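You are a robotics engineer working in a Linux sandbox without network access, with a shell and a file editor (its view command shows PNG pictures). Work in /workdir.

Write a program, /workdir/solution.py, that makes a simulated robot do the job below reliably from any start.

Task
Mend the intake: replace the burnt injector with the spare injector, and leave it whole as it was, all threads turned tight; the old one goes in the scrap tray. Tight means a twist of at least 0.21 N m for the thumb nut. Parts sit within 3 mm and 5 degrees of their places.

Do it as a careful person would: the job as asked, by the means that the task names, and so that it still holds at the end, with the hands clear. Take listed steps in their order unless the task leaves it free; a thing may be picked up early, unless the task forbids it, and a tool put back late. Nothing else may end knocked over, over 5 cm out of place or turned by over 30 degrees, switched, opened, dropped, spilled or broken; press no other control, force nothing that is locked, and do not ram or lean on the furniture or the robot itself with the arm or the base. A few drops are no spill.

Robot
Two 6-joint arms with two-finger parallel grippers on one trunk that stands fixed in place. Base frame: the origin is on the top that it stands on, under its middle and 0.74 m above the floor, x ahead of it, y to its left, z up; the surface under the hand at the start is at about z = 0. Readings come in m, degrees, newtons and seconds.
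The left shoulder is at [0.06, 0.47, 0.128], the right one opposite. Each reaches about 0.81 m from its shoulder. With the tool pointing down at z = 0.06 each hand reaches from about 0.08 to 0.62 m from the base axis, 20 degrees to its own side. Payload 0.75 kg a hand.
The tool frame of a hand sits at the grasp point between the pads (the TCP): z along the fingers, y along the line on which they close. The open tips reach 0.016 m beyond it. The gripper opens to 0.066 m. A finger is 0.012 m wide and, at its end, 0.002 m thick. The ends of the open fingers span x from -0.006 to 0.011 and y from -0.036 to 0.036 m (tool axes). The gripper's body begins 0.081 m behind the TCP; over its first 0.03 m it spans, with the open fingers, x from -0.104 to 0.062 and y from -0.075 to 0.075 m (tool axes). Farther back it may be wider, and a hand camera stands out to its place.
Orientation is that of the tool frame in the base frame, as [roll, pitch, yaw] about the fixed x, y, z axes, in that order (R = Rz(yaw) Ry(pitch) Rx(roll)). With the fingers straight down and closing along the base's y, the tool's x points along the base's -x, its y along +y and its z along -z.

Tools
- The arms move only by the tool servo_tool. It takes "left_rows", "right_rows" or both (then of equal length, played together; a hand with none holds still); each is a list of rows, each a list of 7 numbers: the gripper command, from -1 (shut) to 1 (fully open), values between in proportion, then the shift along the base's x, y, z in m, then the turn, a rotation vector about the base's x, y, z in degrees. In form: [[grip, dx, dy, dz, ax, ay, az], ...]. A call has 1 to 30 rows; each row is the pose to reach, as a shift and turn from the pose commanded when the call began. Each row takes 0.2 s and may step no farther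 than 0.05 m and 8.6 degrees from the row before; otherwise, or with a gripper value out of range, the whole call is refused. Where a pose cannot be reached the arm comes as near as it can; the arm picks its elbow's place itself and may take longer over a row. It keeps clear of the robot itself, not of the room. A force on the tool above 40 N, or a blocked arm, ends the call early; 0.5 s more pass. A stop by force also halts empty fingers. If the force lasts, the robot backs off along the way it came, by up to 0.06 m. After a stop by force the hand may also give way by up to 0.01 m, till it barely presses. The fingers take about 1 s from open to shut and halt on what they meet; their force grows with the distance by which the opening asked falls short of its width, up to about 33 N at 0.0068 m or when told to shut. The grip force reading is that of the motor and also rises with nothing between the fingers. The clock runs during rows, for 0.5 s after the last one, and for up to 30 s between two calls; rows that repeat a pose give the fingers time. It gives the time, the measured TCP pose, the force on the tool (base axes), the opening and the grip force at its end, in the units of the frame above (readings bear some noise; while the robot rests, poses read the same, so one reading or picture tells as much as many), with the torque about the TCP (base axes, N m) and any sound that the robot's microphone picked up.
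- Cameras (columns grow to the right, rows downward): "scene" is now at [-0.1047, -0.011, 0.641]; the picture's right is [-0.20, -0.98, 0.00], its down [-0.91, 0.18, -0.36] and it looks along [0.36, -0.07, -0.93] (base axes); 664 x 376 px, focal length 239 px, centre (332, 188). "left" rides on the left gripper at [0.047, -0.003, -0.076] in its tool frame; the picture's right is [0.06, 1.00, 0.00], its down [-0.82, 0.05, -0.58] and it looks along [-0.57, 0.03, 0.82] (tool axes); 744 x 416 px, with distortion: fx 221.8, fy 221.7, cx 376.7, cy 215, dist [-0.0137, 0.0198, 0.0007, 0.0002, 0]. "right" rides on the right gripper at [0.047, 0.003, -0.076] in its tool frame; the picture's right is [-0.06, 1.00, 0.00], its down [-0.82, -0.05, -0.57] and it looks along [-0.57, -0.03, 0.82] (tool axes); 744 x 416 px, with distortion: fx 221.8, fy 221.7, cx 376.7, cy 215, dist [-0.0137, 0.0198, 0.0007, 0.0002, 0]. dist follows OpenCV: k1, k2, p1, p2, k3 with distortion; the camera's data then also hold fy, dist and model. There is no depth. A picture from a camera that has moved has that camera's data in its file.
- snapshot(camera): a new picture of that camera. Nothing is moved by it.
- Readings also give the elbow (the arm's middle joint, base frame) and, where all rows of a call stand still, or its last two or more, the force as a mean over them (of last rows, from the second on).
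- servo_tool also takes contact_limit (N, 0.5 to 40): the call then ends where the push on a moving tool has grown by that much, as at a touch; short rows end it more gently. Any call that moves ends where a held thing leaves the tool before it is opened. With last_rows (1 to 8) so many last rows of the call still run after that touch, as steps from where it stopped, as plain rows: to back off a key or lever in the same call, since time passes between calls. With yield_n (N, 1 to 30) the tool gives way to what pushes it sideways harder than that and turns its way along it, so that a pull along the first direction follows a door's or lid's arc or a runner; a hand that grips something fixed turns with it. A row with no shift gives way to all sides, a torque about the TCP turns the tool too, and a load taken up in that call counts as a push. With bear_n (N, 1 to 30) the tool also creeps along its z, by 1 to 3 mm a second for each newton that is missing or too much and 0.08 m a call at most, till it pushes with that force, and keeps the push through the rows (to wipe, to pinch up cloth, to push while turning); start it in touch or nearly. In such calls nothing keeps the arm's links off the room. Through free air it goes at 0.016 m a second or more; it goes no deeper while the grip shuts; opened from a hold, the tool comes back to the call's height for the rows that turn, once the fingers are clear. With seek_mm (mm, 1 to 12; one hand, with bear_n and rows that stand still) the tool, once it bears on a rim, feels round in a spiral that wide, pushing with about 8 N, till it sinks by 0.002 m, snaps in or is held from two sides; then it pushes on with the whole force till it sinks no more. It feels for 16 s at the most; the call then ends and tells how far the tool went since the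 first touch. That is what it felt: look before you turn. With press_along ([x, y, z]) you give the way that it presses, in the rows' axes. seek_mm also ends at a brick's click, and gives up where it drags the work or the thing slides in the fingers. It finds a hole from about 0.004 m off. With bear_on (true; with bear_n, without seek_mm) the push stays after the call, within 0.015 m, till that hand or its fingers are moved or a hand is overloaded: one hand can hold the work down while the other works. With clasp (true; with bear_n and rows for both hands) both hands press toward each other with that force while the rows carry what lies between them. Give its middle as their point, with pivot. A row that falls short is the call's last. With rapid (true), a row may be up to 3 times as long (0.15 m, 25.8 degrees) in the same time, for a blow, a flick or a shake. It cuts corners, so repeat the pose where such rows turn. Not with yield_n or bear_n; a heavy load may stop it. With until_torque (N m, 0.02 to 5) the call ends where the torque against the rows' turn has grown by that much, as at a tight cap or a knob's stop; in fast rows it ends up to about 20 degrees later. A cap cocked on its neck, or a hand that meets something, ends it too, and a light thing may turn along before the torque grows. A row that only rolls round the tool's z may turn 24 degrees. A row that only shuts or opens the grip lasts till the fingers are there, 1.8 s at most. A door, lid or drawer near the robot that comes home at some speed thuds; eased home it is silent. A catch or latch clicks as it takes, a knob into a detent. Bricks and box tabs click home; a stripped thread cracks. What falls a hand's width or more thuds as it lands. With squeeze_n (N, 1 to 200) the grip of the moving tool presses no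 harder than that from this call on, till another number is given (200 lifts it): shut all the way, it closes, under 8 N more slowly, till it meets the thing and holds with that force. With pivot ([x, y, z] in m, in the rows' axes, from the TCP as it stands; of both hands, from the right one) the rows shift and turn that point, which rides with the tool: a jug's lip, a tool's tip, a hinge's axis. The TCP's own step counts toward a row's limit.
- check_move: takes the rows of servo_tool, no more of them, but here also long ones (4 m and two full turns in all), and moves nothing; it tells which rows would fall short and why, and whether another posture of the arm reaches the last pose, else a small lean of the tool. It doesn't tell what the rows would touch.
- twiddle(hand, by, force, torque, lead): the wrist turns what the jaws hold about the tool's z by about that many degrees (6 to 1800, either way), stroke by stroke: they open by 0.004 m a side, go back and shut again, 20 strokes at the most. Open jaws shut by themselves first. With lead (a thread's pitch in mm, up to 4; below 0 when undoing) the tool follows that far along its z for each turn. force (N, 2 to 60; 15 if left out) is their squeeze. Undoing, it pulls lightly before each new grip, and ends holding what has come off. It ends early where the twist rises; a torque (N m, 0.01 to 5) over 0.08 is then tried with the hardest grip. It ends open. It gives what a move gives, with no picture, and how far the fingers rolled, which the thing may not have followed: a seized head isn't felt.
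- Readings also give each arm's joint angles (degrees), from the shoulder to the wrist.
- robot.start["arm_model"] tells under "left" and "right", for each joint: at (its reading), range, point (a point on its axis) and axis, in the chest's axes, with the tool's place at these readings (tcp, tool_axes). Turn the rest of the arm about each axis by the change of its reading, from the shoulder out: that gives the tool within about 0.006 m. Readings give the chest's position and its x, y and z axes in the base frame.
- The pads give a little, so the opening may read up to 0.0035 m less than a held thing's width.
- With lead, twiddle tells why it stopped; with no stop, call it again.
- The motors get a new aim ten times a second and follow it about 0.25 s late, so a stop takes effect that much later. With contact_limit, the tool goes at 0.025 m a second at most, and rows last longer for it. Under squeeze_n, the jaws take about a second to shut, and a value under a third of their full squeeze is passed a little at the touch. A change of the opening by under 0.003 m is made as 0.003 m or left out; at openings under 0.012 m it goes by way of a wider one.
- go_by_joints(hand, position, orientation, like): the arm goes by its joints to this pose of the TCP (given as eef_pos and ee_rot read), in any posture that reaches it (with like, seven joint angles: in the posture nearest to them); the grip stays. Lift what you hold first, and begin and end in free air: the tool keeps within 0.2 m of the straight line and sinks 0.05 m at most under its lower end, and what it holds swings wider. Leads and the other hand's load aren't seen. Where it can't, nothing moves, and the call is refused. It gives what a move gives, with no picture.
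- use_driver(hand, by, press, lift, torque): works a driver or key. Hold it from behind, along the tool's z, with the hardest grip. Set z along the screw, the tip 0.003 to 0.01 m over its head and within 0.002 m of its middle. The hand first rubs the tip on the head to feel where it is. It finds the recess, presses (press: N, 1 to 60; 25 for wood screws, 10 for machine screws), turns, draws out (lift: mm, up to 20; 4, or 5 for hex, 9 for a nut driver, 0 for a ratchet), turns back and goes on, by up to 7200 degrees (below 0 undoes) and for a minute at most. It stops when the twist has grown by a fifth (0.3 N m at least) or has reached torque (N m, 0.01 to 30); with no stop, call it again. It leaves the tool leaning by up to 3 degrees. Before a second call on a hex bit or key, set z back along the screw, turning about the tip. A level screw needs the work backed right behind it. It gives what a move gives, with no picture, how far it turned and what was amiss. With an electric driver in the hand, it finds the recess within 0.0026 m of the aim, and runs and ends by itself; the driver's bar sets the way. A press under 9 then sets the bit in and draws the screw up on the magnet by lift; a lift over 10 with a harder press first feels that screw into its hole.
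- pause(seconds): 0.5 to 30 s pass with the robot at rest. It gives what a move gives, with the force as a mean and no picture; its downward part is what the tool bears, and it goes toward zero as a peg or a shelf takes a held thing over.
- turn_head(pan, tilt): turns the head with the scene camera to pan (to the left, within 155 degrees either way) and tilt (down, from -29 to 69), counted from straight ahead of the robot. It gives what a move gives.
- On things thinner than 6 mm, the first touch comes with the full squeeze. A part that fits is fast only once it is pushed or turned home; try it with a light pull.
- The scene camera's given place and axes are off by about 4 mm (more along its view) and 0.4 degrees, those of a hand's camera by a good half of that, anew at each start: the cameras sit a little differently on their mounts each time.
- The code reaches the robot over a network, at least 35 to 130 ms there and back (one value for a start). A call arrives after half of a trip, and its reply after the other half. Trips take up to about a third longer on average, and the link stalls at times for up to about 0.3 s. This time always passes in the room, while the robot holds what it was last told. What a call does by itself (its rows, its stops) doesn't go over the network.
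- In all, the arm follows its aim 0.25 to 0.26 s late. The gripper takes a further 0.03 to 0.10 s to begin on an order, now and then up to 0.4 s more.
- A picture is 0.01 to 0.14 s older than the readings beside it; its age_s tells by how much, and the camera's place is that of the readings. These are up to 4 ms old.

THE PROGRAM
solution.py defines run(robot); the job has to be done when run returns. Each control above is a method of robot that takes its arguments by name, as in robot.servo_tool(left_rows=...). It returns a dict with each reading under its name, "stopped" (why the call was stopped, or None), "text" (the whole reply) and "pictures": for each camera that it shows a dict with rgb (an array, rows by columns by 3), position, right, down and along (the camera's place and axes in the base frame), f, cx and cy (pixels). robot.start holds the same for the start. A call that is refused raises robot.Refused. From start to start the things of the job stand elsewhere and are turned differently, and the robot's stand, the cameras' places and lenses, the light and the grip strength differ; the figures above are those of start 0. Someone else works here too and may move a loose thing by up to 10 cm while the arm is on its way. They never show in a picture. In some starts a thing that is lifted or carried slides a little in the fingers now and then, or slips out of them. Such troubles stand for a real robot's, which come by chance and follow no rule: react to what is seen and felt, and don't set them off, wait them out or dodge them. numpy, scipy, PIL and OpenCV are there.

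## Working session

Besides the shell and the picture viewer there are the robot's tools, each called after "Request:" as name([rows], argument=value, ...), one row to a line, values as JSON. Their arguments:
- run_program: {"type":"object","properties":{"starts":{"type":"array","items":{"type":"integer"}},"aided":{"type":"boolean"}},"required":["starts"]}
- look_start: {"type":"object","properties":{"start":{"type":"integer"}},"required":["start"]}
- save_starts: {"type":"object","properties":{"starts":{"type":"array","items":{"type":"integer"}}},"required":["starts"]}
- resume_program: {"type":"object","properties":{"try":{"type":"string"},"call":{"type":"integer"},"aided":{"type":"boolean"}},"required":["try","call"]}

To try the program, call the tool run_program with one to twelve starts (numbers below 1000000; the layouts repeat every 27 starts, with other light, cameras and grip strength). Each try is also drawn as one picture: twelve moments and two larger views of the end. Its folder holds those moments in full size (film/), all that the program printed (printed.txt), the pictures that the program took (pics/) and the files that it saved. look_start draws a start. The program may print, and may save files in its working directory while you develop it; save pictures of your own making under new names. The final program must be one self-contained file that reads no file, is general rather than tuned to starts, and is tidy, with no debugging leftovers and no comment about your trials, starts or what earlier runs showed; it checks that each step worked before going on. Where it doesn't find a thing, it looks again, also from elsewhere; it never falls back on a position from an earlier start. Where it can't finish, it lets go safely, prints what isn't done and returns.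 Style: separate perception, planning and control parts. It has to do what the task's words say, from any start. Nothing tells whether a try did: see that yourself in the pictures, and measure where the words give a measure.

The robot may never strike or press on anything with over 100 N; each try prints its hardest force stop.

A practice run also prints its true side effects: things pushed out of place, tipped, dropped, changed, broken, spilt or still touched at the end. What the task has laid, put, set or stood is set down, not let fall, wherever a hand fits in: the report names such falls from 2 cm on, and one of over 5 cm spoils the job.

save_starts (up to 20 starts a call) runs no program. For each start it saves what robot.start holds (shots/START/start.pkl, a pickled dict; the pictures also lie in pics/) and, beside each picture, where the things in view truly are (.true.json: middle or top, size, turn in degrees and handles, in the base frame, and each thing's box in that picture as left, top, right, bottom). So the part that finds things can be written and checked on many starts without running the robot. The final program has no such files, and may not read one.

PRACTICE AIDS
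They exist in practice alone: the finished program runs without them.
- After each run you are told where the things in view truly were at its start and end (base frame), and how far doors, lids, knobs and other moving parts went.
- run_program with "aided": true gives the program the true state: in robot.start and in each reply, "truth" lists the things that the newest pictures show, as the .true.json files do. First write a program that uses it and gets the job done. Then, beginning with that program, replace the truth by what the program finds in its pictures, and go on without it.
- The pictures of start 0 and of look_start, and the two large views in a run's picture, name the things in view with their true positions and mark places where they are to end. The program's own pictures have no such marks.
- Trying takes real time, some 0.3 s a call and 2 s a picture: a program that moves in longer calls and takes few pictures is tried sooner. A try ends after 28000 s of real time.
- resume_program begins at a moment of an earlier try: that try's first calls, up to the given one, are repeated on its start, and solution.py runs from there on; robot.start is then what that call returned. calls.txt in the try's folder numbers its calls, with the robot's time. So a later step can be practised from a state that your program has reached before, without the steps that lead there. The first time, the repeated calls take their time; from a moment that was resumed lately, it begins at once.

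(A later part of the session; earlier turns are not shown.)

```bash
cd /workdir/dev; cat src/65_job.py
```

```text
# ======================================================================================
# Control, part 2: getting about and looking
# ======================================================================================

class Explorer:
    """Takes one arm at a time through free air, and keeps the scene up to date with pictures."""

    HEAD_TILT = 69

    def __init__(self, robot):
        self.robot = robot
        self.arms = {hand: Arm(robot, hand) for hand in ("left", "right")}
        self.scene = Scene([arm.linkage.shoulder for arm in self.arms.values()])
        self.planner = Planner(self.scene, {hand: arm.estimate for hand, arm in self.arms.items()})
        self.arm = None

    def travel(self, joints):
        arm = self.arm
        if not arm.drive.exact:
            arm.anchor()
        path = route(arm.estimate, arm.joints, joints, arm.opening, self.scene.solids(), arm.load)
        if path is None:
            raise Setback("there is no free way")
        arm.follow(path)

    def travel_to(self, tool):
        joints = self.arm.estimate.joints_for(tool)
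        if joints is None:
            raise Setback("the place is out of reach")
        self.travel(joints)

    def withdraw(self, way):
        """Draw the hand back along its fingers, as far as the arm can."""
        for share in (1.0, 0.7, 0.4):
            if self.arm.estimate.joints_for(backed(self.arm.tool, share * way)) is not None:
                return self.arm.line(backed(self.arm.tool, share * way))

    def stow(self):
        if self.arm:
            self.travel(home())
            self.arm = None

    def use(self, hand):
        """Put a hand to work; the first time, it takes its bearings from the intake."""
        if self.arm is not self.arms[hand]:
            self.stow()
            self.arm = self.arms[hand]
        if self.scene.intake.frame is not None and not self.arm.estimate.calibrated:
            self.arm.estimate.centre = self.scene.intake.frame[:3, 3]
            lookouts = self.planner.lookouts(self.arm.estimate.centre + 0.12 * Z, 0.13, {hand: self.arm.joints})
            for _, joints in itertools.islice(lookouts, 4):
                self.travel(joints)
                self.look()
                if self.arm.estimate.calibrated:
                    break

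    def look(self, need_intake=False):
        """A picture from the hand, used first to correct the hand's pose and that of its load."""
        arm, view = self.arm, self.arm.picture()
        landmarks, others = self.scene.landmarks()
        if not (landmarks and arm.estimate.observe(view, landmarks, others)) and need_intake:
            raise Setback("the intake doesn't show")
        arm.estimate.place(view, arm.opening, arm.load)
        if arm.load:
            self.scene.track_in_hand(view, arm.tool, arm.load)
        return view

    def overview(self, pan):
        self.robot.turn_head(pan=pan, tilt=self.HEAD_TILT)
        return View(self.robot.snapshot(camera="scene")["pictures"]["scene"])

    def close_views(self, place, distance, count):
        """Pictures of a place from a hand, from up to so many sides."""
        hands = [self.arm.hand] if self.arm and self.arm.load else self.arms
        lookouts = self.planner.lookouts(place, distance, {hand: self.arms[hand].joints for hand in hands},
                                         self.arm and self.arm.load)
        sides = []
        for hand, joints in lookouts:
            side = self.arms[hand].estimate.tool(joints)[:3, 0]
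            if all(angle_between(side, other) > 80 for other in sides):
                sides.append(side)
                self.use(hand)
                if not self.arm.load and self.arm.grip < 1:
                    self.arm.open(FULL_OPENING)
                self.travel(joints)
                yield self.look()
                if len(sides) == count:
                    return

    def search_views(self, place):
        """Pictures in which something that was lost near a place may show, the nearest first."""
        if self.arm:
            yield self.look()
            yield self.overview(0)
            yield from self.close_views(place * [1, 1, 0], 0.2, 2)
            if not self.arm.load:
                self.stow()
                yield from map(self.overview, (0, 40, -40))
        for radius, count in ((0.12, 4), (0.27, 8)):
            for angle in np.arange(count) * 360 / count:
                around = place * [1, 1, 0] + radius * about_z(angle)[:, 0]
                if self.scene.bench.depth(around) > 0:
                    yield from self.close_views(around, 0.26, 1)

    def inspect(self, part):
        """Find a part again from close by."""
        for view in self.close_views(part.body.middle, 0.09, 3):
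            if self.scene.find(view, part) and part.inspected:
                return True
        return False

    def make_sure_of(self, thing):
        """Look for a thing until its pose is known well enough to work with."""
        def known():
            return thing.frame is not None and (thing not in self.scene.parts or thing.inspected or self.inspect(thing))

        if known():
            return
        self.scene.lose(thing)
        for view in self.search_views(thing.last_place):
            if self.scene.find(view, thing) and known():
                return
            thing.frame = None
        raise DeadEnd(f"the {thing.name} is nowhere to be seen")

    def survey(self):
        """Clear the view, and find the things of the job."""
        scene = self.scene
        for arm in self.arms.values():
            arm.follow([np.r_[arm.joints[0], home()[1:5], arm.joints[5]], home()])
        wanted, views = [scene.tray, scene.intake, scene.leaflet, scene.spare], []
        for pan in (0, 45, -45, 120, -120):
            views.append(self.overview(pan))
            scene.map_bench(views[-1])
            for thing in wanted if scene.bench else ():
                if thing.frame is None and scene.find(views[-1], thing) and thing is scene.intake:
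                    scene.assume_assembled()
            if all(thing.frame is not None for thing in wanted):
                break
        if scene.bench is None:
            raise DeadEnd("the bench is nowhere to be seen")
        if scene.intake.frame is None:
            self.make_sure_of(scene.intake)
            scene.assume_assembled()
        for thing in (scene.tray, scene.spare):
            if thing.frame is None:
                scene.lose(thing, near=scene.intake.frame[:3, 3])
                self.make_sure_of(thing)
        scene.map_free_places(views[0])


# ======================================================================================
# Control, part 3: the work of the hands
# ======================================================================================

ATTEMPTS = 10
GAP = 5 * MM
NUDGES = np.array([[0, 0, 0], [0, 0, 0], [1, 0, 0], [-1, 0, 0], [0, 1, 0], [0, -1, 0]]) * 1.5 * MM
SEATING_TORQUE, TIGHT_TORQUE = 0.15, 0.33


class Mechanic(Explorer):
    """Takes parts, sets them down or fits them, and turns the nut."""

    def persist(self, step, what):
        """Repeat a step until it reports that its work is done."""
        for _ in range(ATTEMPTS):
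            try:
                if step():
                    return
            except Setback as setback:
                print(f"Setback while trying to {what}: {setback}.")
        raise DeadEnd(f"could not {what}")

    @property
    def holding(self):
        return self.arm is not None and self.arm.load is not None

    @contextmanager
    def handling(self, part):
        """After a setback that leaves the hand empty, the hand comes clear and the part is looked for anew."""
        try:
            yield
        except Setback:
            if not self.holding:
                self.scene.lose(part, self.arm.tool[:3, 3])
                self.arm.open(max(self.arm.opening, self.arm.width + FINGER_ROOM))
                self.withdraw(0.04)
            raise

    def approach(self, part, tool_for):
        """Bring the open fingers round a part, watching it all the way."""
        for way, shift in ((HOVER, 5 * MM), (HOVER / 2, 2 * MM), (0.0, 1 * MM)):
            if way < HOVER:
                self.arm.line(backed(tool_for(), way))
            view = self.look()
            there = self.scene.check_seat(view, part) is not None if part.seated else self.scene.track(view, part, shift)
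            if not there:
                raise Setback(f"the {part.name} isn't where it was")
            self.arm.settle(backed(tool_for(), way), 2 * MM if way else 1 * MM)

    def lift(self, part, grasp_frame):
        """Raise a pinched part clear of where it was."""
        self.arm.load = Body(part.shapes, grasp_frame)
        self.scene.lose(part)
        self.arm.line(shifted(self.arm.tool, (part.entry + LIFT) * Z), step=0.005, free=False)

    def pick(self, part, grasp):
        self.use(grasp.hand)
        self.arm.open(grasp.width + grasp.room)
        self.travel_to(backed(part.frame @ grasp.frame, HOVER))
        with self.handling(part):
            self.approach(part, lambda: part.frame @ grasp.frame)
            in_hand = inverse(self.arm.tool) @ part.frame
            if not self.arm.shut(grasp.width):
                raise Setback(f"the fingers missed the {part.name}")
            self.lift(part, shifted(in_hand, (inverse(grasp.frame)[1, 3] - in_hand[1, 3]) * Y))

    def over(self, spot, height):
        """The tool's pose that has its load so high over a spot."""
        return shifted(spot.frame, height * Z) @ inverse(self.arm.load.frame)

    def sink(self, spot):
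        """Lower the load until it bears on a spot, searching a little if it catches on a rim."""
        arm = self.arm
        for nudge in NUDGES if spot.entry else NUDGES[:1]:
            arm.line(self.over(spot, spot.entry + GAP))
            self.watch(spot)
            arm.settle(shifted(self.over(spot, spot.entry + GAP), nudge))
            borne = arm.press_down(shifted(self.over(spot, 0.0), nudge), 3 * MM if spot.entry else 8 * MM)
            short = arm.tool[2, 3] - self.over(spot, 0.0)[2, 3]
            if short < (3.5 * MM if spot.entry else 8 * MM) and (borne or spot.entry):
                return arm.ease()
        arm.line(self.over(spot, spot.entry + LIFT))
        raise Setback("the part won't go down")

    def watch(self, spot):
        """Look at a spot from over it; the tray may have been moved."""
        view = self.look(need_intake=spot.on is self.scene.intake)
        if spot.on is self.scene.tray and not self.scene.track(view, spot.on, 8 * MM):
            self.scene.lose(spot.on)
            raise Setback("the tray isn't where it was")

    def put(self, part, spots):
        """Set the held part down at the best of some spots, or else wherever it can go; then see where it is."""
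        arm, scene = self.arm, self.scene
        choice = (self.planner.spot_for(arm.hand, arm.load, arm.width, spots)
                  or self.planner.spot_for(arm.hand, arm.load, arm.width, self.planner.parking_spots(part, part.rests)))
        if choice is None:
            raise DeadEnd(f"there is no place for the {part.name}")
        grasp, spot = choice
        with self.handling(part):
            self.travel_to(self.over(spot, spot.entry + LIFT))
            self.watch(spot)
            self.sink(spot)
            part.frame, part.inspected = spot.frame if spot.entry else arm.tool @ arm.load.frame, True
            arm.open(grasp.width + grasp.room)
            self.withdraw(0.04)
        view = self.look()
        if not (scene.check_seat(view, part) is not None if spot.is_seat else scene.track(view, part)):
            scene.lose(part)

    def bring(self, part, goal_spots, arrived, what):
        """Move a part until it is seen to have arrived, by way of a stop where one move can't do it."""
        stops = []

        def step():
            self.make_sure_of(self.scene.tray)
            if not self.holding:
                self.make_sure_of(part)
                if arrived():
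                    return True
                grasp, stop = self.planner.transfer(part, goal_spots(), self.arm and self.arm.hand)
                if grasp is None:
                    part.inspected = False
                    raise Setback(f"no hand can take the {part.name}")
                stops[:] = [stop] if stop else []
                self.pick(part, grasp)
            self.put(part, stops or goal_spots())
            return False

        self.persist(step, what)

    def park(self, part):
        self.bring(part, lambda: self.planner.parking_spots(part), lambda: part.body.middle[2] < 0.055,
                   f"set the {part.name} aside")

    def scrap(self, part):
        self.bring(part, self.planner.tray_spots, lambda: self.scene.in_tray(part), f"put the {part.name} in the tray")

    def install(self, part):
        self.bring(part, lambda: self.planner.seat_spots(part), lambda: part.seated, f"fit the {part.name}")

    def come_to_nut(self, undoing):
        """Bring a hand round the nut; returns the angles of its last joint where strokes begin and end."""
        nut, strokes = self.scene.nut, self.planner.strokes()
        if strokes is None:
            raise DeadEnd("no hand can turn the thumb nut")
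        begin, end = (strokes.tight_end, strokes.loose_end) if undoing else (strokes.loose_end, strokes.tight_end)
        self.use(strokes.hand)
        self.arm.open(nut.grips[0].width + FINGER_ROOM)
        self.travel_to(backed(self.planner.nut_tool(strokes.hand, begin), HOVER))
        with self.handling(nut):
            self.approach(nut, lambda: self.planner.nut_tool(strokes.hand, begin))
        return begin, end

    def regrip_nut(self, spin, squeeze):
        """Let go of the nut, wind the wrist back, and pinch the nut again on its axis."""
        arm, width = self.arm, self.scene.nut.grips[0].width
        if arm.grip < 0:
            arm.open(width + FINGER_ROOM)
        if not arm.drive.exact:
            arm.anchor()
        if abs(arm.joints[5] - spin) > 5:
            arm.roll(spin)
            self.look()
        arm.settle(self.planner.nut_tool(arm.hand, spin), tries=2)
        if not arm.shut(width, squeeze):
            raise Setback("the fingers missed the thumb nut")

    def turn_nut(self, spin, **options):
        """One stroke, with the nut's height kept track of; True if it ended at the torque asked for."""
        nut, before = self.scene.nut, self.arm.joints[5]
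        ended = self.arm.roll(spin, **options)
        undone = self.arm.linkage.side * (before - self.arm.joints[5]) / 360
        rise = np.clip(self.nut_rise() + undone * THREAD_PITCH, 0, THREAD_LENGTH)
        nut.frame = shifted(self.scene.seat_of(nut), rise * Z)
        return ended

    def nut_rise(self):
        return self.scene.nut.frame[2, 3] - self.scene.seat_of(self.scene.nut)[2, 3]

    def nut_is_free(self):
        """Pull lightly on the pinched nut, and tell whether it comes along."""
        start = self.arm.tool
        self.arm.line(shifted(start, 4 * MM * Z), free=False)
        if self.arm.tool[2, 3] - start[2, 3] > 1.8 * MM:
            return True
        self.arm.line(shifted(self.arm.tool, -0.5 * MM * Z), free=False)
        return False

    def unscrew(self):
        """Turn the nut until it is off its thread, and lift it."""
        nut = self.scene.nut

        def step():
            if self.holding:
                return True
            self.make_sure_of(nut)
            if not self.scene.on_stud():
                return True
            begin, end = self.come_to_nut(undoing=True)
            with self.handling(nut):
                for _ in range(int(360 * (THREAD_LENGTH / THREAD_PITCH + 4) / abs(end - begin))):
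                    self.regrip_nut(begin, 200)
                    self.turn_nut(end)
                    if self.nut_rise() > THREAD_LENGTH - 1.5 * THREAD_PITCH and self.nut_is_free():
                        self.lift(nut, pose(NUT_HOLD * Z, DOWN))
                        return True
                raise Setback("the thumb nut stays on")

        self.persist(step, "undo the thumb nut")

    def start_thread(self, begin, end):
        """Turn the nut under light pressure until its thread holds it."""
        for _ in range(4):
            self.regrip_nut(begin, 20)
            self.arm.line(shifted(self.arm.tool, -2 * MM * Z), free=False)
            height = self.scene.nut.frame
            if self.turn_nut(end, until_torque=SEATING_TORQUE) or not self.nut_is_free():
                return
            self.scene.nut.frame = height
            self.arm.press_down(self.planner.nut_tool(self.arm.hand, self.arm.joints[5]), 2 * MM)
            self.arm.ease()
        raise Setback("the thread doesn't catch")

    def screw_down(self):
        """Fit the nut, run it down and turn it tight."""
        nut = self.scene.nut

        def step():
            self.make_sure_of(nut)
            if not self.scene.on_stud():
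                self.install(nut)
            begin, end = self.come_to_nut(undoing=False)
            with self.handling(nut):
                self.start_thread(begin, end)
                for _ in range(int(360 * (THREAD_LENGTH / THREAD_PITCH + 4) / abs(end - begin))):
                    self.regrip_nut(begin, 20)
                    if self.turn_nut(end, until_torque=SEATING_TORQUE):
                        break
                tight = self.tighten(begin, end)
                self.arm.open(nut.grips[0].width + FINGER_ROOM)
                self.withdraw(0.04)
            return self.scene.check_seat(self.look(), nut) and tight and self.nut_rise() < 2.5 * MM

        self.persist(step, "turn the thumb nut tight")

    def tighten(self, begin, end):
        """Turn the nut slowly until the twist is well over what is asked; True if that was felt."""
        middle = (begin + end) / 2
        for squeeze in (26, 200):
            self.regrip_nut(middle, squeeze)
            if self.turn_nut(middle + np.clip(end - middle, -60, 60), pace=1.5, until_torque=TIGHT_TORQUE):
                return True
        return False

    def fit_spare_and_cap(self):
        """Fit the spare and the cap over it; if that turns the spare, the cap comes off again."""
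        scene = self.scene

        def step():
            if not scene.spare.seated:
                self.park(scene.cap)
                self.install(scene.spare)
            self.install(scene.cap)
            return scene.check_twist(self.look(), scene.spare)

        self.persist(step, "fit the spare injector and the fuel cap")

    def leave(self):
        """Set down what is held, and take the hands away."""
        if self.holding:
            part = next(part for part in self.scene.parts if part.shapes is self.arm.load.shapes)
            self.park(part)
        self.stow()


def run(robot):
    mechanic = Mechanic(robot)
    scene = mechanic.scene
    steps = [("find the intake, the spare injector and the tray", mechanic.survey),
             ("undo the thumb nut", mechanic.unscrew),
             ("set the thumb nut aside", lambda: mechanic.park(scene.nut)),
             ("take the fuel cap off", lambda: mechanic.park(scene.cap)),
             ("put the burnt injector in the tray", lambda: mechanic.scrap(scene.burnt)),
             ("fit the spare injector and the fuel cap", mechanic.fit_spare_and_cap),
             ("turn the thumb nut on tight", mechanic.screw_down)]
    try:
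        while steps:
            steps[0][1]()
            steps.pop(0)
        print("The intake is mended.")
    except (DeadEnd, Setback, robot.Refused) as trouble:
        print(f"Stopped: {trouble}. Not done: {'; '.join(name for name, _ in steps)}.")
    try:
        mechanic.leave()
    except (DeadEnd, Setback, robot.Refused) as trouble:
        print(f"The hands could not be taken clear: {trouble}.")
```

```bash
cd /workdir/dev; cat src/30_views.py src/35_find.py src/36_hand.py
```

```text
# ======================================================================================
# Perception, part 2: pictures, and fitting shapes to their edges
# ======================================================================================

PIXEL_ORIGIN = 0.5
EDGE_WEIGHT = 0.4
LEAST_MERIT = 0.34
SHADOW, SHADOW_RANGE = 0.5, 0.14


@dataclass
class Edges:
    """Visible edge points, with the change of colour expected across each, in light and in shadow."""
    points: np.ndarray
    normals: np.ndarray
    changes: np.ndarray

    def pick(self, chosen):
        return Edges(self.points[chosen], self.normals[chosen], self.changes[chosen])


@dataclass
class Match:
    """The motion that lays bodies onto their picture, and how much of their outline agrees."""
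    motion: np.ndarray
    share: float
    count: int
    amounts: np.ndarray
    information: np.ndarray

    @property
    def merit(self):
        """The share, less for a match that rests on few edges or lies far from what was expected."""
        return self.share * min(1.0, self.count / 45) - 0.008 * self.amounts @ self.amounts


class View:
    """One picture with its lens, the believed pose of its camera, and the hand's own bodies in it."""

    def __init__(self, picture):
        self.rgb = np.asarray(picture["rgb"])
        axes = np.column_stack([picture["right"], picture["down"], picture["along"]])
        self.frame = pose(picture["position"], Rotation.from_matrix(axes).as_matrix())
        self.focal = np.array([picture["f"], picture.get("fy", picture["f"])], float)
        self.centre = np.array([picture["cx"], picture["cy"]], float) - PIXEL_ORIGIN
        self.lens = np.array(picture.get("dist", np.zeros(5)), float)
        self.size = np.array(self.rgb.shape[1::-1])
        self.own = []
        self._blurred = {}

    @property
    def eye(self):
        return self.frame[:3, 3]

    def _distort(self, flat):
        k1, k2, p1, p2, k3 = self.lens
        x, y = flat[..., 0], flat[..., 1]
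        r2 = np.minimum(x * x + y * y, 5.0)
        gain = 1 + r2 * (k1 + r2 * (k2 + r2 * k3))
        return np.stack([x * gain + 2 * p1 * x * y + p2 * (r2 + 2 * x * x),
                         y * gain + 2 * p2 * x * y + p1 * (r2 + 2 * y * y)], -1)

    def project(self, points):
        local = (np.asarray(points, float) - self.eye) @ self.frame[:3, :3]
        flat = np.clip(local[..., :2] / np.maximum(local[..., 2:], 1e-4), -9, 9)
        return self._distort(flat) * self.focal + self.centre

    def rays(self, pixels):
        seen = (np.asarray(pixels, float) - self.centre) / self.focal
        flat = seen.copy()
        for _ in range(8):
            flat += 0.8 * (seen - self._distort(flat))
        return unit(np.concatenate([flat, np.ones_like(flat[..., :1])], -1)) @ self.frame[:3, :3].T

    def on_level(self, pixels, height):
        """Where the rays of some pixels meet a level plane."""
        rays = self.rays(pixels)
        return self.eye + rays * (height - self.eye[2]) / np.minimum(rays[..., 2:], -1e-3)

    def inside(self, pixels, margin=2):
        return np.all((pixels >= margin) & (pixels <= self.size - 1 - margin), axis=-1)

    def colours(self, pixels, blur):
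        if blur not in self._blurred:
            self._blurred[blur] = cv2.GaussianBlur(self.rgb.astype(np.float32), (0, 0), blur)
        grid = np.asarray(pixels, np.float32).reshape(len(pixels), -1, 2)
        found = cv2.remap(self._blurred[blur], grid, None, cv2.INTER_LINEAR,
                          borderMode=cv2.BORDER_REPLICATE)
        return found.reshape(*np.shape(pixels)[:-1], 3)

    def trace(self, bodies, pixels):
        """Distance and expected colour at some pixels, with the bench behind the bodies."""
        rays = self.rays(pixels)
        depth, colour = cast(bodies, self.eye, rays)
        missed = np.isinf(depth)
        depth[missed], colour[missed] = -self.eye[2] / np.minimum(rays[missed, 2], -1e-3), BENCH_BLUE
        return depth, colour

    def edges(self, bodies, others=(), least_contrast=18.0):
        """The edges of the bodies that should show, given the other bodies round them."""
        points, tangents, source = [], [], []
        for number, body in enumerate(bodies):
            eye = apply(inverse(body.frame), self.eye)
            for index, shape in enumerate(body.shapes):
                p, t = shape.outline(eye)
                points.append(apply(body.frame, p))
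                tangents.append(t @ body.frame[:3, :3].T)
                source.append(np.tile([number, index], (len(p), 1)))
        points, tangents, source = np.vstack(points), np.vstack(tangents), np.vstack(source)
        pixels = self.project(points)
        along = unit(self.project(points + 1e-4 * tangents) - pixels)
        _, spaced = np.unique(np.column_stack([np.round(pixels / 1.5), source]), axis=0, return_index=True)
        keep = spaced[self.inside(pixels[spaced], 3)]
        points, pixels, normals = points[keep], pixels[keep], along[keep, ::-1] * [1, -1]
        steps = np.array([-1.3, -0.15, 0.15, 1.3])[:, None, None]
        depth, colour = self.trace([*bodies, *others], (pixels + steps * normals).reshape(-1, 2))
        depth, colour = depth.reshape(4, -1), colour.reshape(4, -1, 3)
        distance = np.linalg.norm(points - self.eye, axis=1)
        exposed = depth[1:3].max(0) > distance - 0.6 * MM
        exposed &= np.abs(depth[1:3] - distance).min(0) < 0.025 * distance
        sharp = np.linalg.norm(colour[2] - colour[1], axis=1) > 0.7 * least_contrast
        plain = np.linalg.norm(colour[3] - colour[0], axis=1) > least_contrast
        plain &= np.sum((colour[3] - colour[0]) * (colour[2] - colour[1]), axis=1) > 0
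        shaded = colour * np.where((depth < distance + 6 * MM) & (distance < SHADOW_RANGE), SHADOW, 1.0)[..., None]
        changes = unit(np.stack([colour[3] - colour[0], shaded[3] - shaded[0]], axis=1))
        return Edges(points, normals, changes).pick(exposed & sharp & plain)

    def strength(self, edges, pixels, blur):
        """How much the picture looks like each expected edge at the pixels (edges, places, 2)."""
        step = max(0.8, blur) * edges.normals[:, None]
        change = self.colours(pixels + step, blur) - self.colours(pixels - step, blur)
        agreeing = (change @ edges.changes.transpose(0, 2, 1)).max(2)
        return np.maximum(agreeing, 0) ** 2 / (np.linalg.norm(change, axis=2) + 1e-6)

    def offsets(self, edges, pixels, reach):
        """For each edge, the way along its normal to the best match and the trust in that match."""
        steps = np.arange(-reach - 0.5, reach + 0.75, 0.5)
        profile = self.strength(edges, pixels[:, None] + steps[:, None] * edges.normals[:, None], 0.7)
        peaks = (profile[:, 1:-1] >= profile[:, :-2]) & (profile[:, 1:-1] > profile[:, 2:])
        worth = peaks * np.sqrt(profile[:, 1:-1]) * np.exp(-0.5 * (steps[1:-1] / reach) ** 2)
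        best, rows = worth.argmax(1) + 1, np.arange(len(pixels))
        before, top, after = (profile[rows, best + k] for k in (-1, 0, 1))
        fine = np.clip(0.25 * (after - before) / np.maximum(2 * top - before - after, 1e-6), -0.5, 0.5)
        trust = np.clip((top - 3.0) / 14.0, 0, 1) * (worth.max(1) > 0) * self.inside(pixels)
        return steps[best] + fine, trust


def freedom(pivot, shifts=(), turns=()):
    """Small motions of one standard deviation each: shifts, and turns about the pivot."""
    rows = [np.r_[shift, 0, 0, 0] for shift in shifts]
    rows += [np.r_[np.cross(pivot, np.radians(turn)), np.radians(turn)] for turn in turns]
    return np.array(rows)


def motion_of(twist, pivot):
    """The finite motion for a twist, exact for turns about the pivot."""
    turn = turn_about(pivot, np.degrees(twist[3:]))
    return shifted(turn, twist[:3] + np.cross(twist[3:], pivot))


def rough_guesses(view, edges, free, pivot, keep):
    """The most promising amounts of the free motions, from a randomised search."""
    random = np.random.default_rng(1)
    edges = edges.pick(random.permutation(len(edges.points))[:220])
    guesses = np.zeros((1, len(free)))
    for spread, blur, survivors in ((1.2, 3.0, 40), (0.4, 2.0, 25), (0.15, 1.2, 12)):
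        parents = guesses[random.integers(len(guesses), size=1300)]
        guesses = np.vstack([guesses, parents + spread * random.normal(size=parents.shape)])
        twists = guesses @ free
        turns = Rotation.from_rotvec(twists[:, 3:]).as_matrix()
        moved = np.einsum("gij,nj->ngi", turns, edges.points - pivot) + pivot
        moved += twists[:, :3] + np.cross(twists[:, 3:], pivot)
        score = np.tanh(view.strength(edges, view.project(moved), blur) / 22.0).mean(0)
        guesses = guesses[np.argsort(0.002 * np.sum(guesses ** 2, 1) - score)[:survivors]]
    chosen = [guesses[0]]
    for guess in guesses[1:]:
        if len(chosen) < keep and min(norm(guess - other) for other in chosen) > 0.8:
            chosen.append(guess)
    return chosen


def refine(view, bodies, others, free, pivot, amounts, reaches=(5.0, 3.0, 2.0)):
    """Robust least squares on the distances between expected and seen edges."""
    information = np.eye(len(free))
    for reach in reaches:
        start = motion_of(amounts @ free, pivot)
        edges = view.edges([body.moved(start) for body in bodies], others)
        if len(edges.points) < 8:
            return Match(start, 0.0, 0, amounts, information)
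        home = apply(inverse(start), edges.points)
        for _ in range(3):
            points = apply(motion_of(amounts @ free, pivot), home)
            pixels = view.project(points)
            wanted, trust = view.offsets(edges, pixels, reach)
            speeds = free[None, :, :3] + np.cross(free[None, :, 3:], points[:, None])
            slopes = (view.project(points[:, None] + 1e-3 * speeds) - pixels[:, None]) / 1e-3
            slopes = np.einsum("nkc,nc->nk", slopes, edges.normals)
            step = np.zeros(len(free))
            for _ in range(4):
                weights = EDGE_WEIGHT * trust / (1 + ((wanted - slopes @ step) / (0.25 * reach)) ** 2)
                information = slopes.T @ (weights[:, None] * slopes) + np.eye(len(free))
                step = np.linalg.solve(information, slopes.T @ (weights * wanted) - amounts)
            amounts = amounts + step
    share = np.mean(trust * np.exp(-0.5 * ((wanted - slopes @ step) / 0.8) ** 2))
    return Match(motion_of(amounts @ free, pivot), float(share), len(trust), amounts, information)


def fit(view, bodies, others, pivot, free, search=True):
    """Move the bodies together, within the given freedom, onto their edges in the picture."""
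    guesses = [np.zeros(len(free))]
    if search:
        edges = view.edges(bodies, others)
        if len(edges.points) >= 8:
            guesses += rough_guesses(view, edges, free, pivot, 2)
    return max((refine(view, bodies, others, free, pivot, guess) for guess in guesses),
               key=lambda match: match.share)


# ======================================================================================
# Perception, part 3: finding things by their colours
# ======================================================================================

def tone(colour):
    """The logarithm of brightness, and two axes of hue."""
    red, green, blue = np.moveaxis(np.asarray(colour, float), -1, 0)
    light = (red + green + blue) / 3 + 12
    return np.stack([np.log(light), (red - green) / light, (blue - (red + green) / 2) / light], -1)


def likeness(seen, expected, spread=0.11):
    """1 where two tones agree; a hue may be paler or deeper more easily than it may be another."""
    error, depth = seen - expected, np.linalg.norm(expected[..., 1:], axis=-1)
    along = np.sum(error[..., 1:] * unit(expected[..., 1:]), -1)
    across = np.sum(error[..., 1:] ** 2, -1) - along ** 2
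    return np.exp(-0.5 * ((error[..., 0] / 0.55) ** 2 + (along / (spread + 0.3 * depth)) ** 2
                          + across / (spread + 0.14 * depth) ** 2))


class Region:
    """The convex outline of some points on the bench."""

    def __init__(self, points):
        self.sides = ConvexHull(np.asarray(points)[:, :2]).equations

    def depth(self, points):
        """How far inside the outline points lie."""
        return -(np.asarray(points)[..., :2] @ self.sides[:, :2].T + self.sides[:, 2]).max(-1)


@dataclass
class Sighting:
    """A thing's pose in a picture, with how well its colours and its edges bear that out."""
    frame: np.ndarray
    evidence: float
    colour: float
    merit: float

    @property
    def sure(self):
        return self.evidence > 0 and self.colour > 0.0 and self.merit > LEAST_MERIT

    @property
    def worth(self):
        return self.evidence * self.merit ** 2


class Finder:
    """Looks for things in one picture, given the bodies that are known already."""

    def __init__(self, view, known):
        self.view, self.known = view, known
        self.grid = np.stack(np.meshgrid(*map(np.arange, view.size)), -1).astype(float)
        self.rays = view.rays(self.grid)
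        self.tones = tone(cv2.GaussianBlur(view.rgb, (0, 0), 0.6))
        bench = tone(BENCH_BLUE)
        bluish = (self.tones[..., 2] > 0.25) & (self.tones[..., 1] < -0.2)
        if bluish.mean() > 0.02:
            usual = np.median(self.tones[bluish], axis=0)
            self.tones -= (usual - bench) * [0.8, 0.2, 0.2]
            bench = bench + (usual - bench) * [0.2, 0.8, 0.8]
        self.bench = likeness(self.tones, bench, 0.02)
        depth, colour = cast(known, view.eye, self.rays.reshape(-1, 3))
        self.depth = depth.reshape(self.bench.shape)
        explained = likeness(self.tones, tone(colour).reshape(self.tones.shape)) * np.isfinite(self.depth)
        self.background = np.maximum(np.maximum(self.bench, explained), 0.15)
        self.counts = np.ones(self.bench.shape, bool)

    def bench_places(self):
        """Points of the robot's own bench that show bare."""
        places = self.view.on_level(self.grid, 0.0)
        near = (np.abs(places[..., 0] - 0.1) < 0.7) & (np.abs(places[..., 1]) < 0.62)
        blue = cv2.morphologyEx(np.uint8((self.bench > 0.2) & near), cv2.MORPH_OPEN, np.ones((9, 9)))
        return places[::2, ::2][blue[::2, ::2] > 0]

    def unclaimed(self, points):
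        """Whether each of some points is in view with nothing unknown on it."""
        pixels = self.view.project(points)
        columns, rows = np.clip(np.round(pixels), 0, self.view.size - 1).astype(int).T
        return self.view.inside(pixels) & ((self.bench > 0.1) | np.isfinite(self.depth))[rows, columns]

    def keep_to(self, region):
        """Leave out the pixels whose rays end beyond a region of the bench."""
        self.counts = region.depth(self.view.on_level(self.grid, 0.0)) > 0

    def evidence(self, body):
        """The log odds of the body against what else would show there: in all, and for each pixel."""
        pixels = self.view.project(body.corners)
        low = np.clip(pixels.min(0), 0, self.view.size).astype(int)
        high = np.clip(pixels.max(0) + 2, 0, self.view.size).astype(int)
        stride = max(1, int(np.sqrt(np.prod(high - low) / 900)))
        window = np.s_[low[1]:high[1]:stride, low[0]:high[0]:stride]
        depth, colour = cast([body], self.view.eye, self.rays[window].reshape(-1, 3))
        shown = (depth < self.depth[window].ravel()) & self.counts[window].ravel()
        if not shown.any():
            return 0.0, -1.0
        expected = tone(colour[shown])
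        alike = likeness(self.tones[window].reshape(-1, 3)[shown], expected)
        odds = np.log((0.15 + alike) / (0.15 + self.background[window].ravel()[shown]))
        weights = 0.3 + np.minimum(np.linalg.norm(expected[:, 1:], axis=1), 1.0)
        return float(odds @ weights * stride ** 2), float(odds @ weights / weights.sum())

    def blobs(self, colour, region):
        """The middles of the unexplained patches of a colour over a region, the largest first."""
        hidden = self.view.eye[2] + np.nan_to_num(self.depth, posinf=9.0) * self.rays[..., 2] > 0.05
        mask = (likeness(self.tones, tone(0.9 * np.array(colour))) > 1.3 * self.background) & self.counts & ~hidden
        mask &= region.depth(self.view.on_level(self.grid, 0.0)) > -0.05
        mask = cv2.morphologyEx(np.uint8(mask), cv2.MORPH_OPEN, np.ones((3, 3)))
        _, labels, stats, _ = cv2.connectedComponentsWithStats(mask)
        weights = cv2.distanceTransform(mask, cv2.DIST_L2, 3) ** 2
        return np.reshape([np.average(self.grid[labels == k], axis=0, weights=weights[labels == k])
                           for k in 1 + np.argsort(-stats[1:, cv2.CC_STAT_AREA])[:20]], (-1, 2))

    def guesses(self, thing, region, ground):
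        """Poses that put a telltale of the thing on a blob of its colour."""
        for point, colour in thing.telltales:
            blobs = self.blobs(colour, region)
            for rest in thing.rests:
                height = apply(rest, point)[2]
                for blob in blobs[region.depth(self.view.on_level(blobs, height)) > 0][:7]:
                    place = self.view.on_level(blob, height + ground(self.view.on_level(blob, height)))
                    for yaw in range(0, 360, 20):
                        turned = upright((0, 0, 0), yaw) @ rest
                        yield shifted(turned, place - apply(turned, point))

    def climb(self, thing, frame):
        """Slide and turn a guess on the bench while its evidence grows."""
        random = np.random.default_rng(2)
        best = self.evidence(Body(thing.shapes, frame))[0]
        for scale in np.geomspace(1.0, 0.1, 70):
            shift, turn = np.split(scale * random.normal(size=3), [2])
            motion = turn_about(Body(thing.shapes, frame).middle, 12 * turn * Z)
            trial = shifted(motion @ frame, 0.25 * thing.shapes[0].extent * np.r_[shift, 0])
            evidence = self.evidence(Body(thing.shapes, trial))[0]
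            if evidence > best:
                frame, best = trial, evidence
        return frame

    def confirm(self, thing, frame, shift=4 * MM, turn=8.0, lift=0.5 * MM):
        """Fit the thing's edges near a pose."""
        body = Body(thing.shapes, frame)
        turns = [turn * Z] + ([] if abs(frame[2, 2]) > 0.9 else [6 * frame[:3, 2], 4 * np.cross(Z, frame[:3, 2])])
        free = freedom(body.middle, [shift * X, shift * Y, lift * Z], turns)
        match = fit(self.view, [body], self.known, body.middle, free)
        return Sighting(match.motion @ frame, *self.evidence(body.moved(match.motion)), match.merit)

    def find(self, thing, region, ground, perches=()):
        """The best sighting of a thing on the bench or on one of some perches, or None."""
        ranked = sorted([*self.guesses(thing, region, ground), *perches],
                        key=lambda frame: -self.evidence(Body(thing.shapes, frame))[0])
        chosen = []
        for frame in ranked:
            apart = (difference(frame, other) for other in chosen)
            if len(chosen) < 5 and all(norm(turn) > 50 or norm(shift) > 0.1 for shift, turn in apart):
                chosen.append(frame)
        size = thing.shapes[0].extent
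        sightings = [self.confirm(thing, self.climb(thing, frame), 2 * MM + 0.04 * size, min(10.0, 0.4 / size))
                     for frame in chosen]
        sure = [s for s in sightings if s.sure and region.depth(Body(thing.shapes, s.frame).middle) > 0]
        return max(sure, key=lambda s: s.worth, default=None)


# ======================================================================================
# Perception, part 4: where a hand truly is
# ======================================================================================

class HandEstimate:
    """A Kalman filter on what lies between an arm's readings and its true pose.

    Its state: six joint offsets (degrees), the arm's stand against the intake (x, y in mm and a
    turn), and a passing residue at the tool (shift in mm and turn) that fades as the arm moves.
    """

    LASTING = np.array([1.5, 1.2, 1.5, 3.0, 3.5, 2.0, 4.0, 4.0, 1.2])
    PASSING = np.array([1.2, 1.2, 1.2, 0.45, 0.45, 0.45])

    def __init__(self, linkage):
        self.linkage = linkage
        self.centre = np.zeros(3)
        self.state = np.zeros(15)
        self.covariance = np.diag(np.r_[self.LASTING, self.PASSING] ** 2)
        self.joints = None
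        self.mount = None
        self.calibrated = False

    def stand(self, state):
        axes = about_z(state[8])
        return pose(self.centre - axes @ self.centre + np.r_[state[6:8], 0] * MM, axes)

    def tool(self, joints, state=None):
        state = self.state if state is None else state
        tool = self.stand(state) @ self.linkage.forward(joints + state[:6])[0]
        return pose(tool[:3, 3] + state[9:12] * MM, rotation(state[12:]) @ tool[:3, :3])

    def joints_for(self, tool):
        """The joint readings at which the hand is truly at that pose, or None beyond reach."""
        tool = pose(tool[:3, 3] - self.state[9:12] * MM, rotation(-self.state[12:]) @ tool[:3, :3])
        joints = self.linkage.solve(inverse(self.stand(self.state)) @ tool)
        return None if joints is None else joints - self.state[:6]

    def age(self, joints):
        """Let the residue fade by how far the arm has come since the last look."""
        moved = 99.0 if self.joints is None else norm((joints - self.joints) * [1, 1, 1, 1, 0.5, 0.2])
        kept = np.exp(-0.15 - moved / 25.0)
        fade = np.r_[np.ones(9), np.full(6, kept)]
        self.state, self.joints = self.state * fade, joints
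        self.covariance = self.covariance * np.outer(fade, fade)
        self.covariance[9:, 9:] += np.diag((1 - kept ** 2) * self.PASSING ** 2)

    def spread(self, widen):
        """A root of the covariance, and for each of its columns how the room seems to move."""
        root = np.linalg.cholesky(self.covariance) * widen
        tool, rows = self.tool(self.joints), []
        for column in root.T:
            change = tool @ inverse(self.tool(self.joints, self.state + 0.01 * column))
            rows.append(np.r_[change[:3, 3], np.radians(rotation_vector(change))] / 0.01)
        return root, np.array(rows)

    def measure_mount(self, view, read_pose, opening):
        """Find the camera's place on the hand from where the fingers show."""
        free = freedom(view.eye, 2 * MM * np.eye(3), 0.2 * np.eye(3))
        match = fit(view, finger_bodies(read_pose, opening), [], view.eye, free)
        self.mount = inverse(read_pose) @ inverse(match.motion) @ view.frame

    def place(self, view, opening, load):
        """Give a picture the believed pose of its camera, and the bodies that ride with it."""
        tool = self.tool(self.joints)
        view.frame = tool @ self.mount
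        view.own = finger_bodies(tool, opening) + ([load.moved(tool)] if load else [])

    def observe(self, view, landmarks, others):
        """Correct the state by the landmarks in a placed picture; False if they don't show."""
        best = None
        for widen in (1.0, 2.5):
            root, free = self.spread(widen)
            match = fit(view, landmarks, others + view.own, view.eye, free)
            if match.count >= 50 and match.share > (best[1].share + 0.1 if best else LEAST_MERIT):
                best = root, match
            if match.count < 50 or match.share > 0.45:
                break
        if best:
            root, match = best
            self.state = self.state + root @ match.amounts
            self.covariance = root @ np.linalg.inv(match.information) @ root.T + 1e-6 * np.eye(15)
            self.calibrated = True
        return best is not None
```

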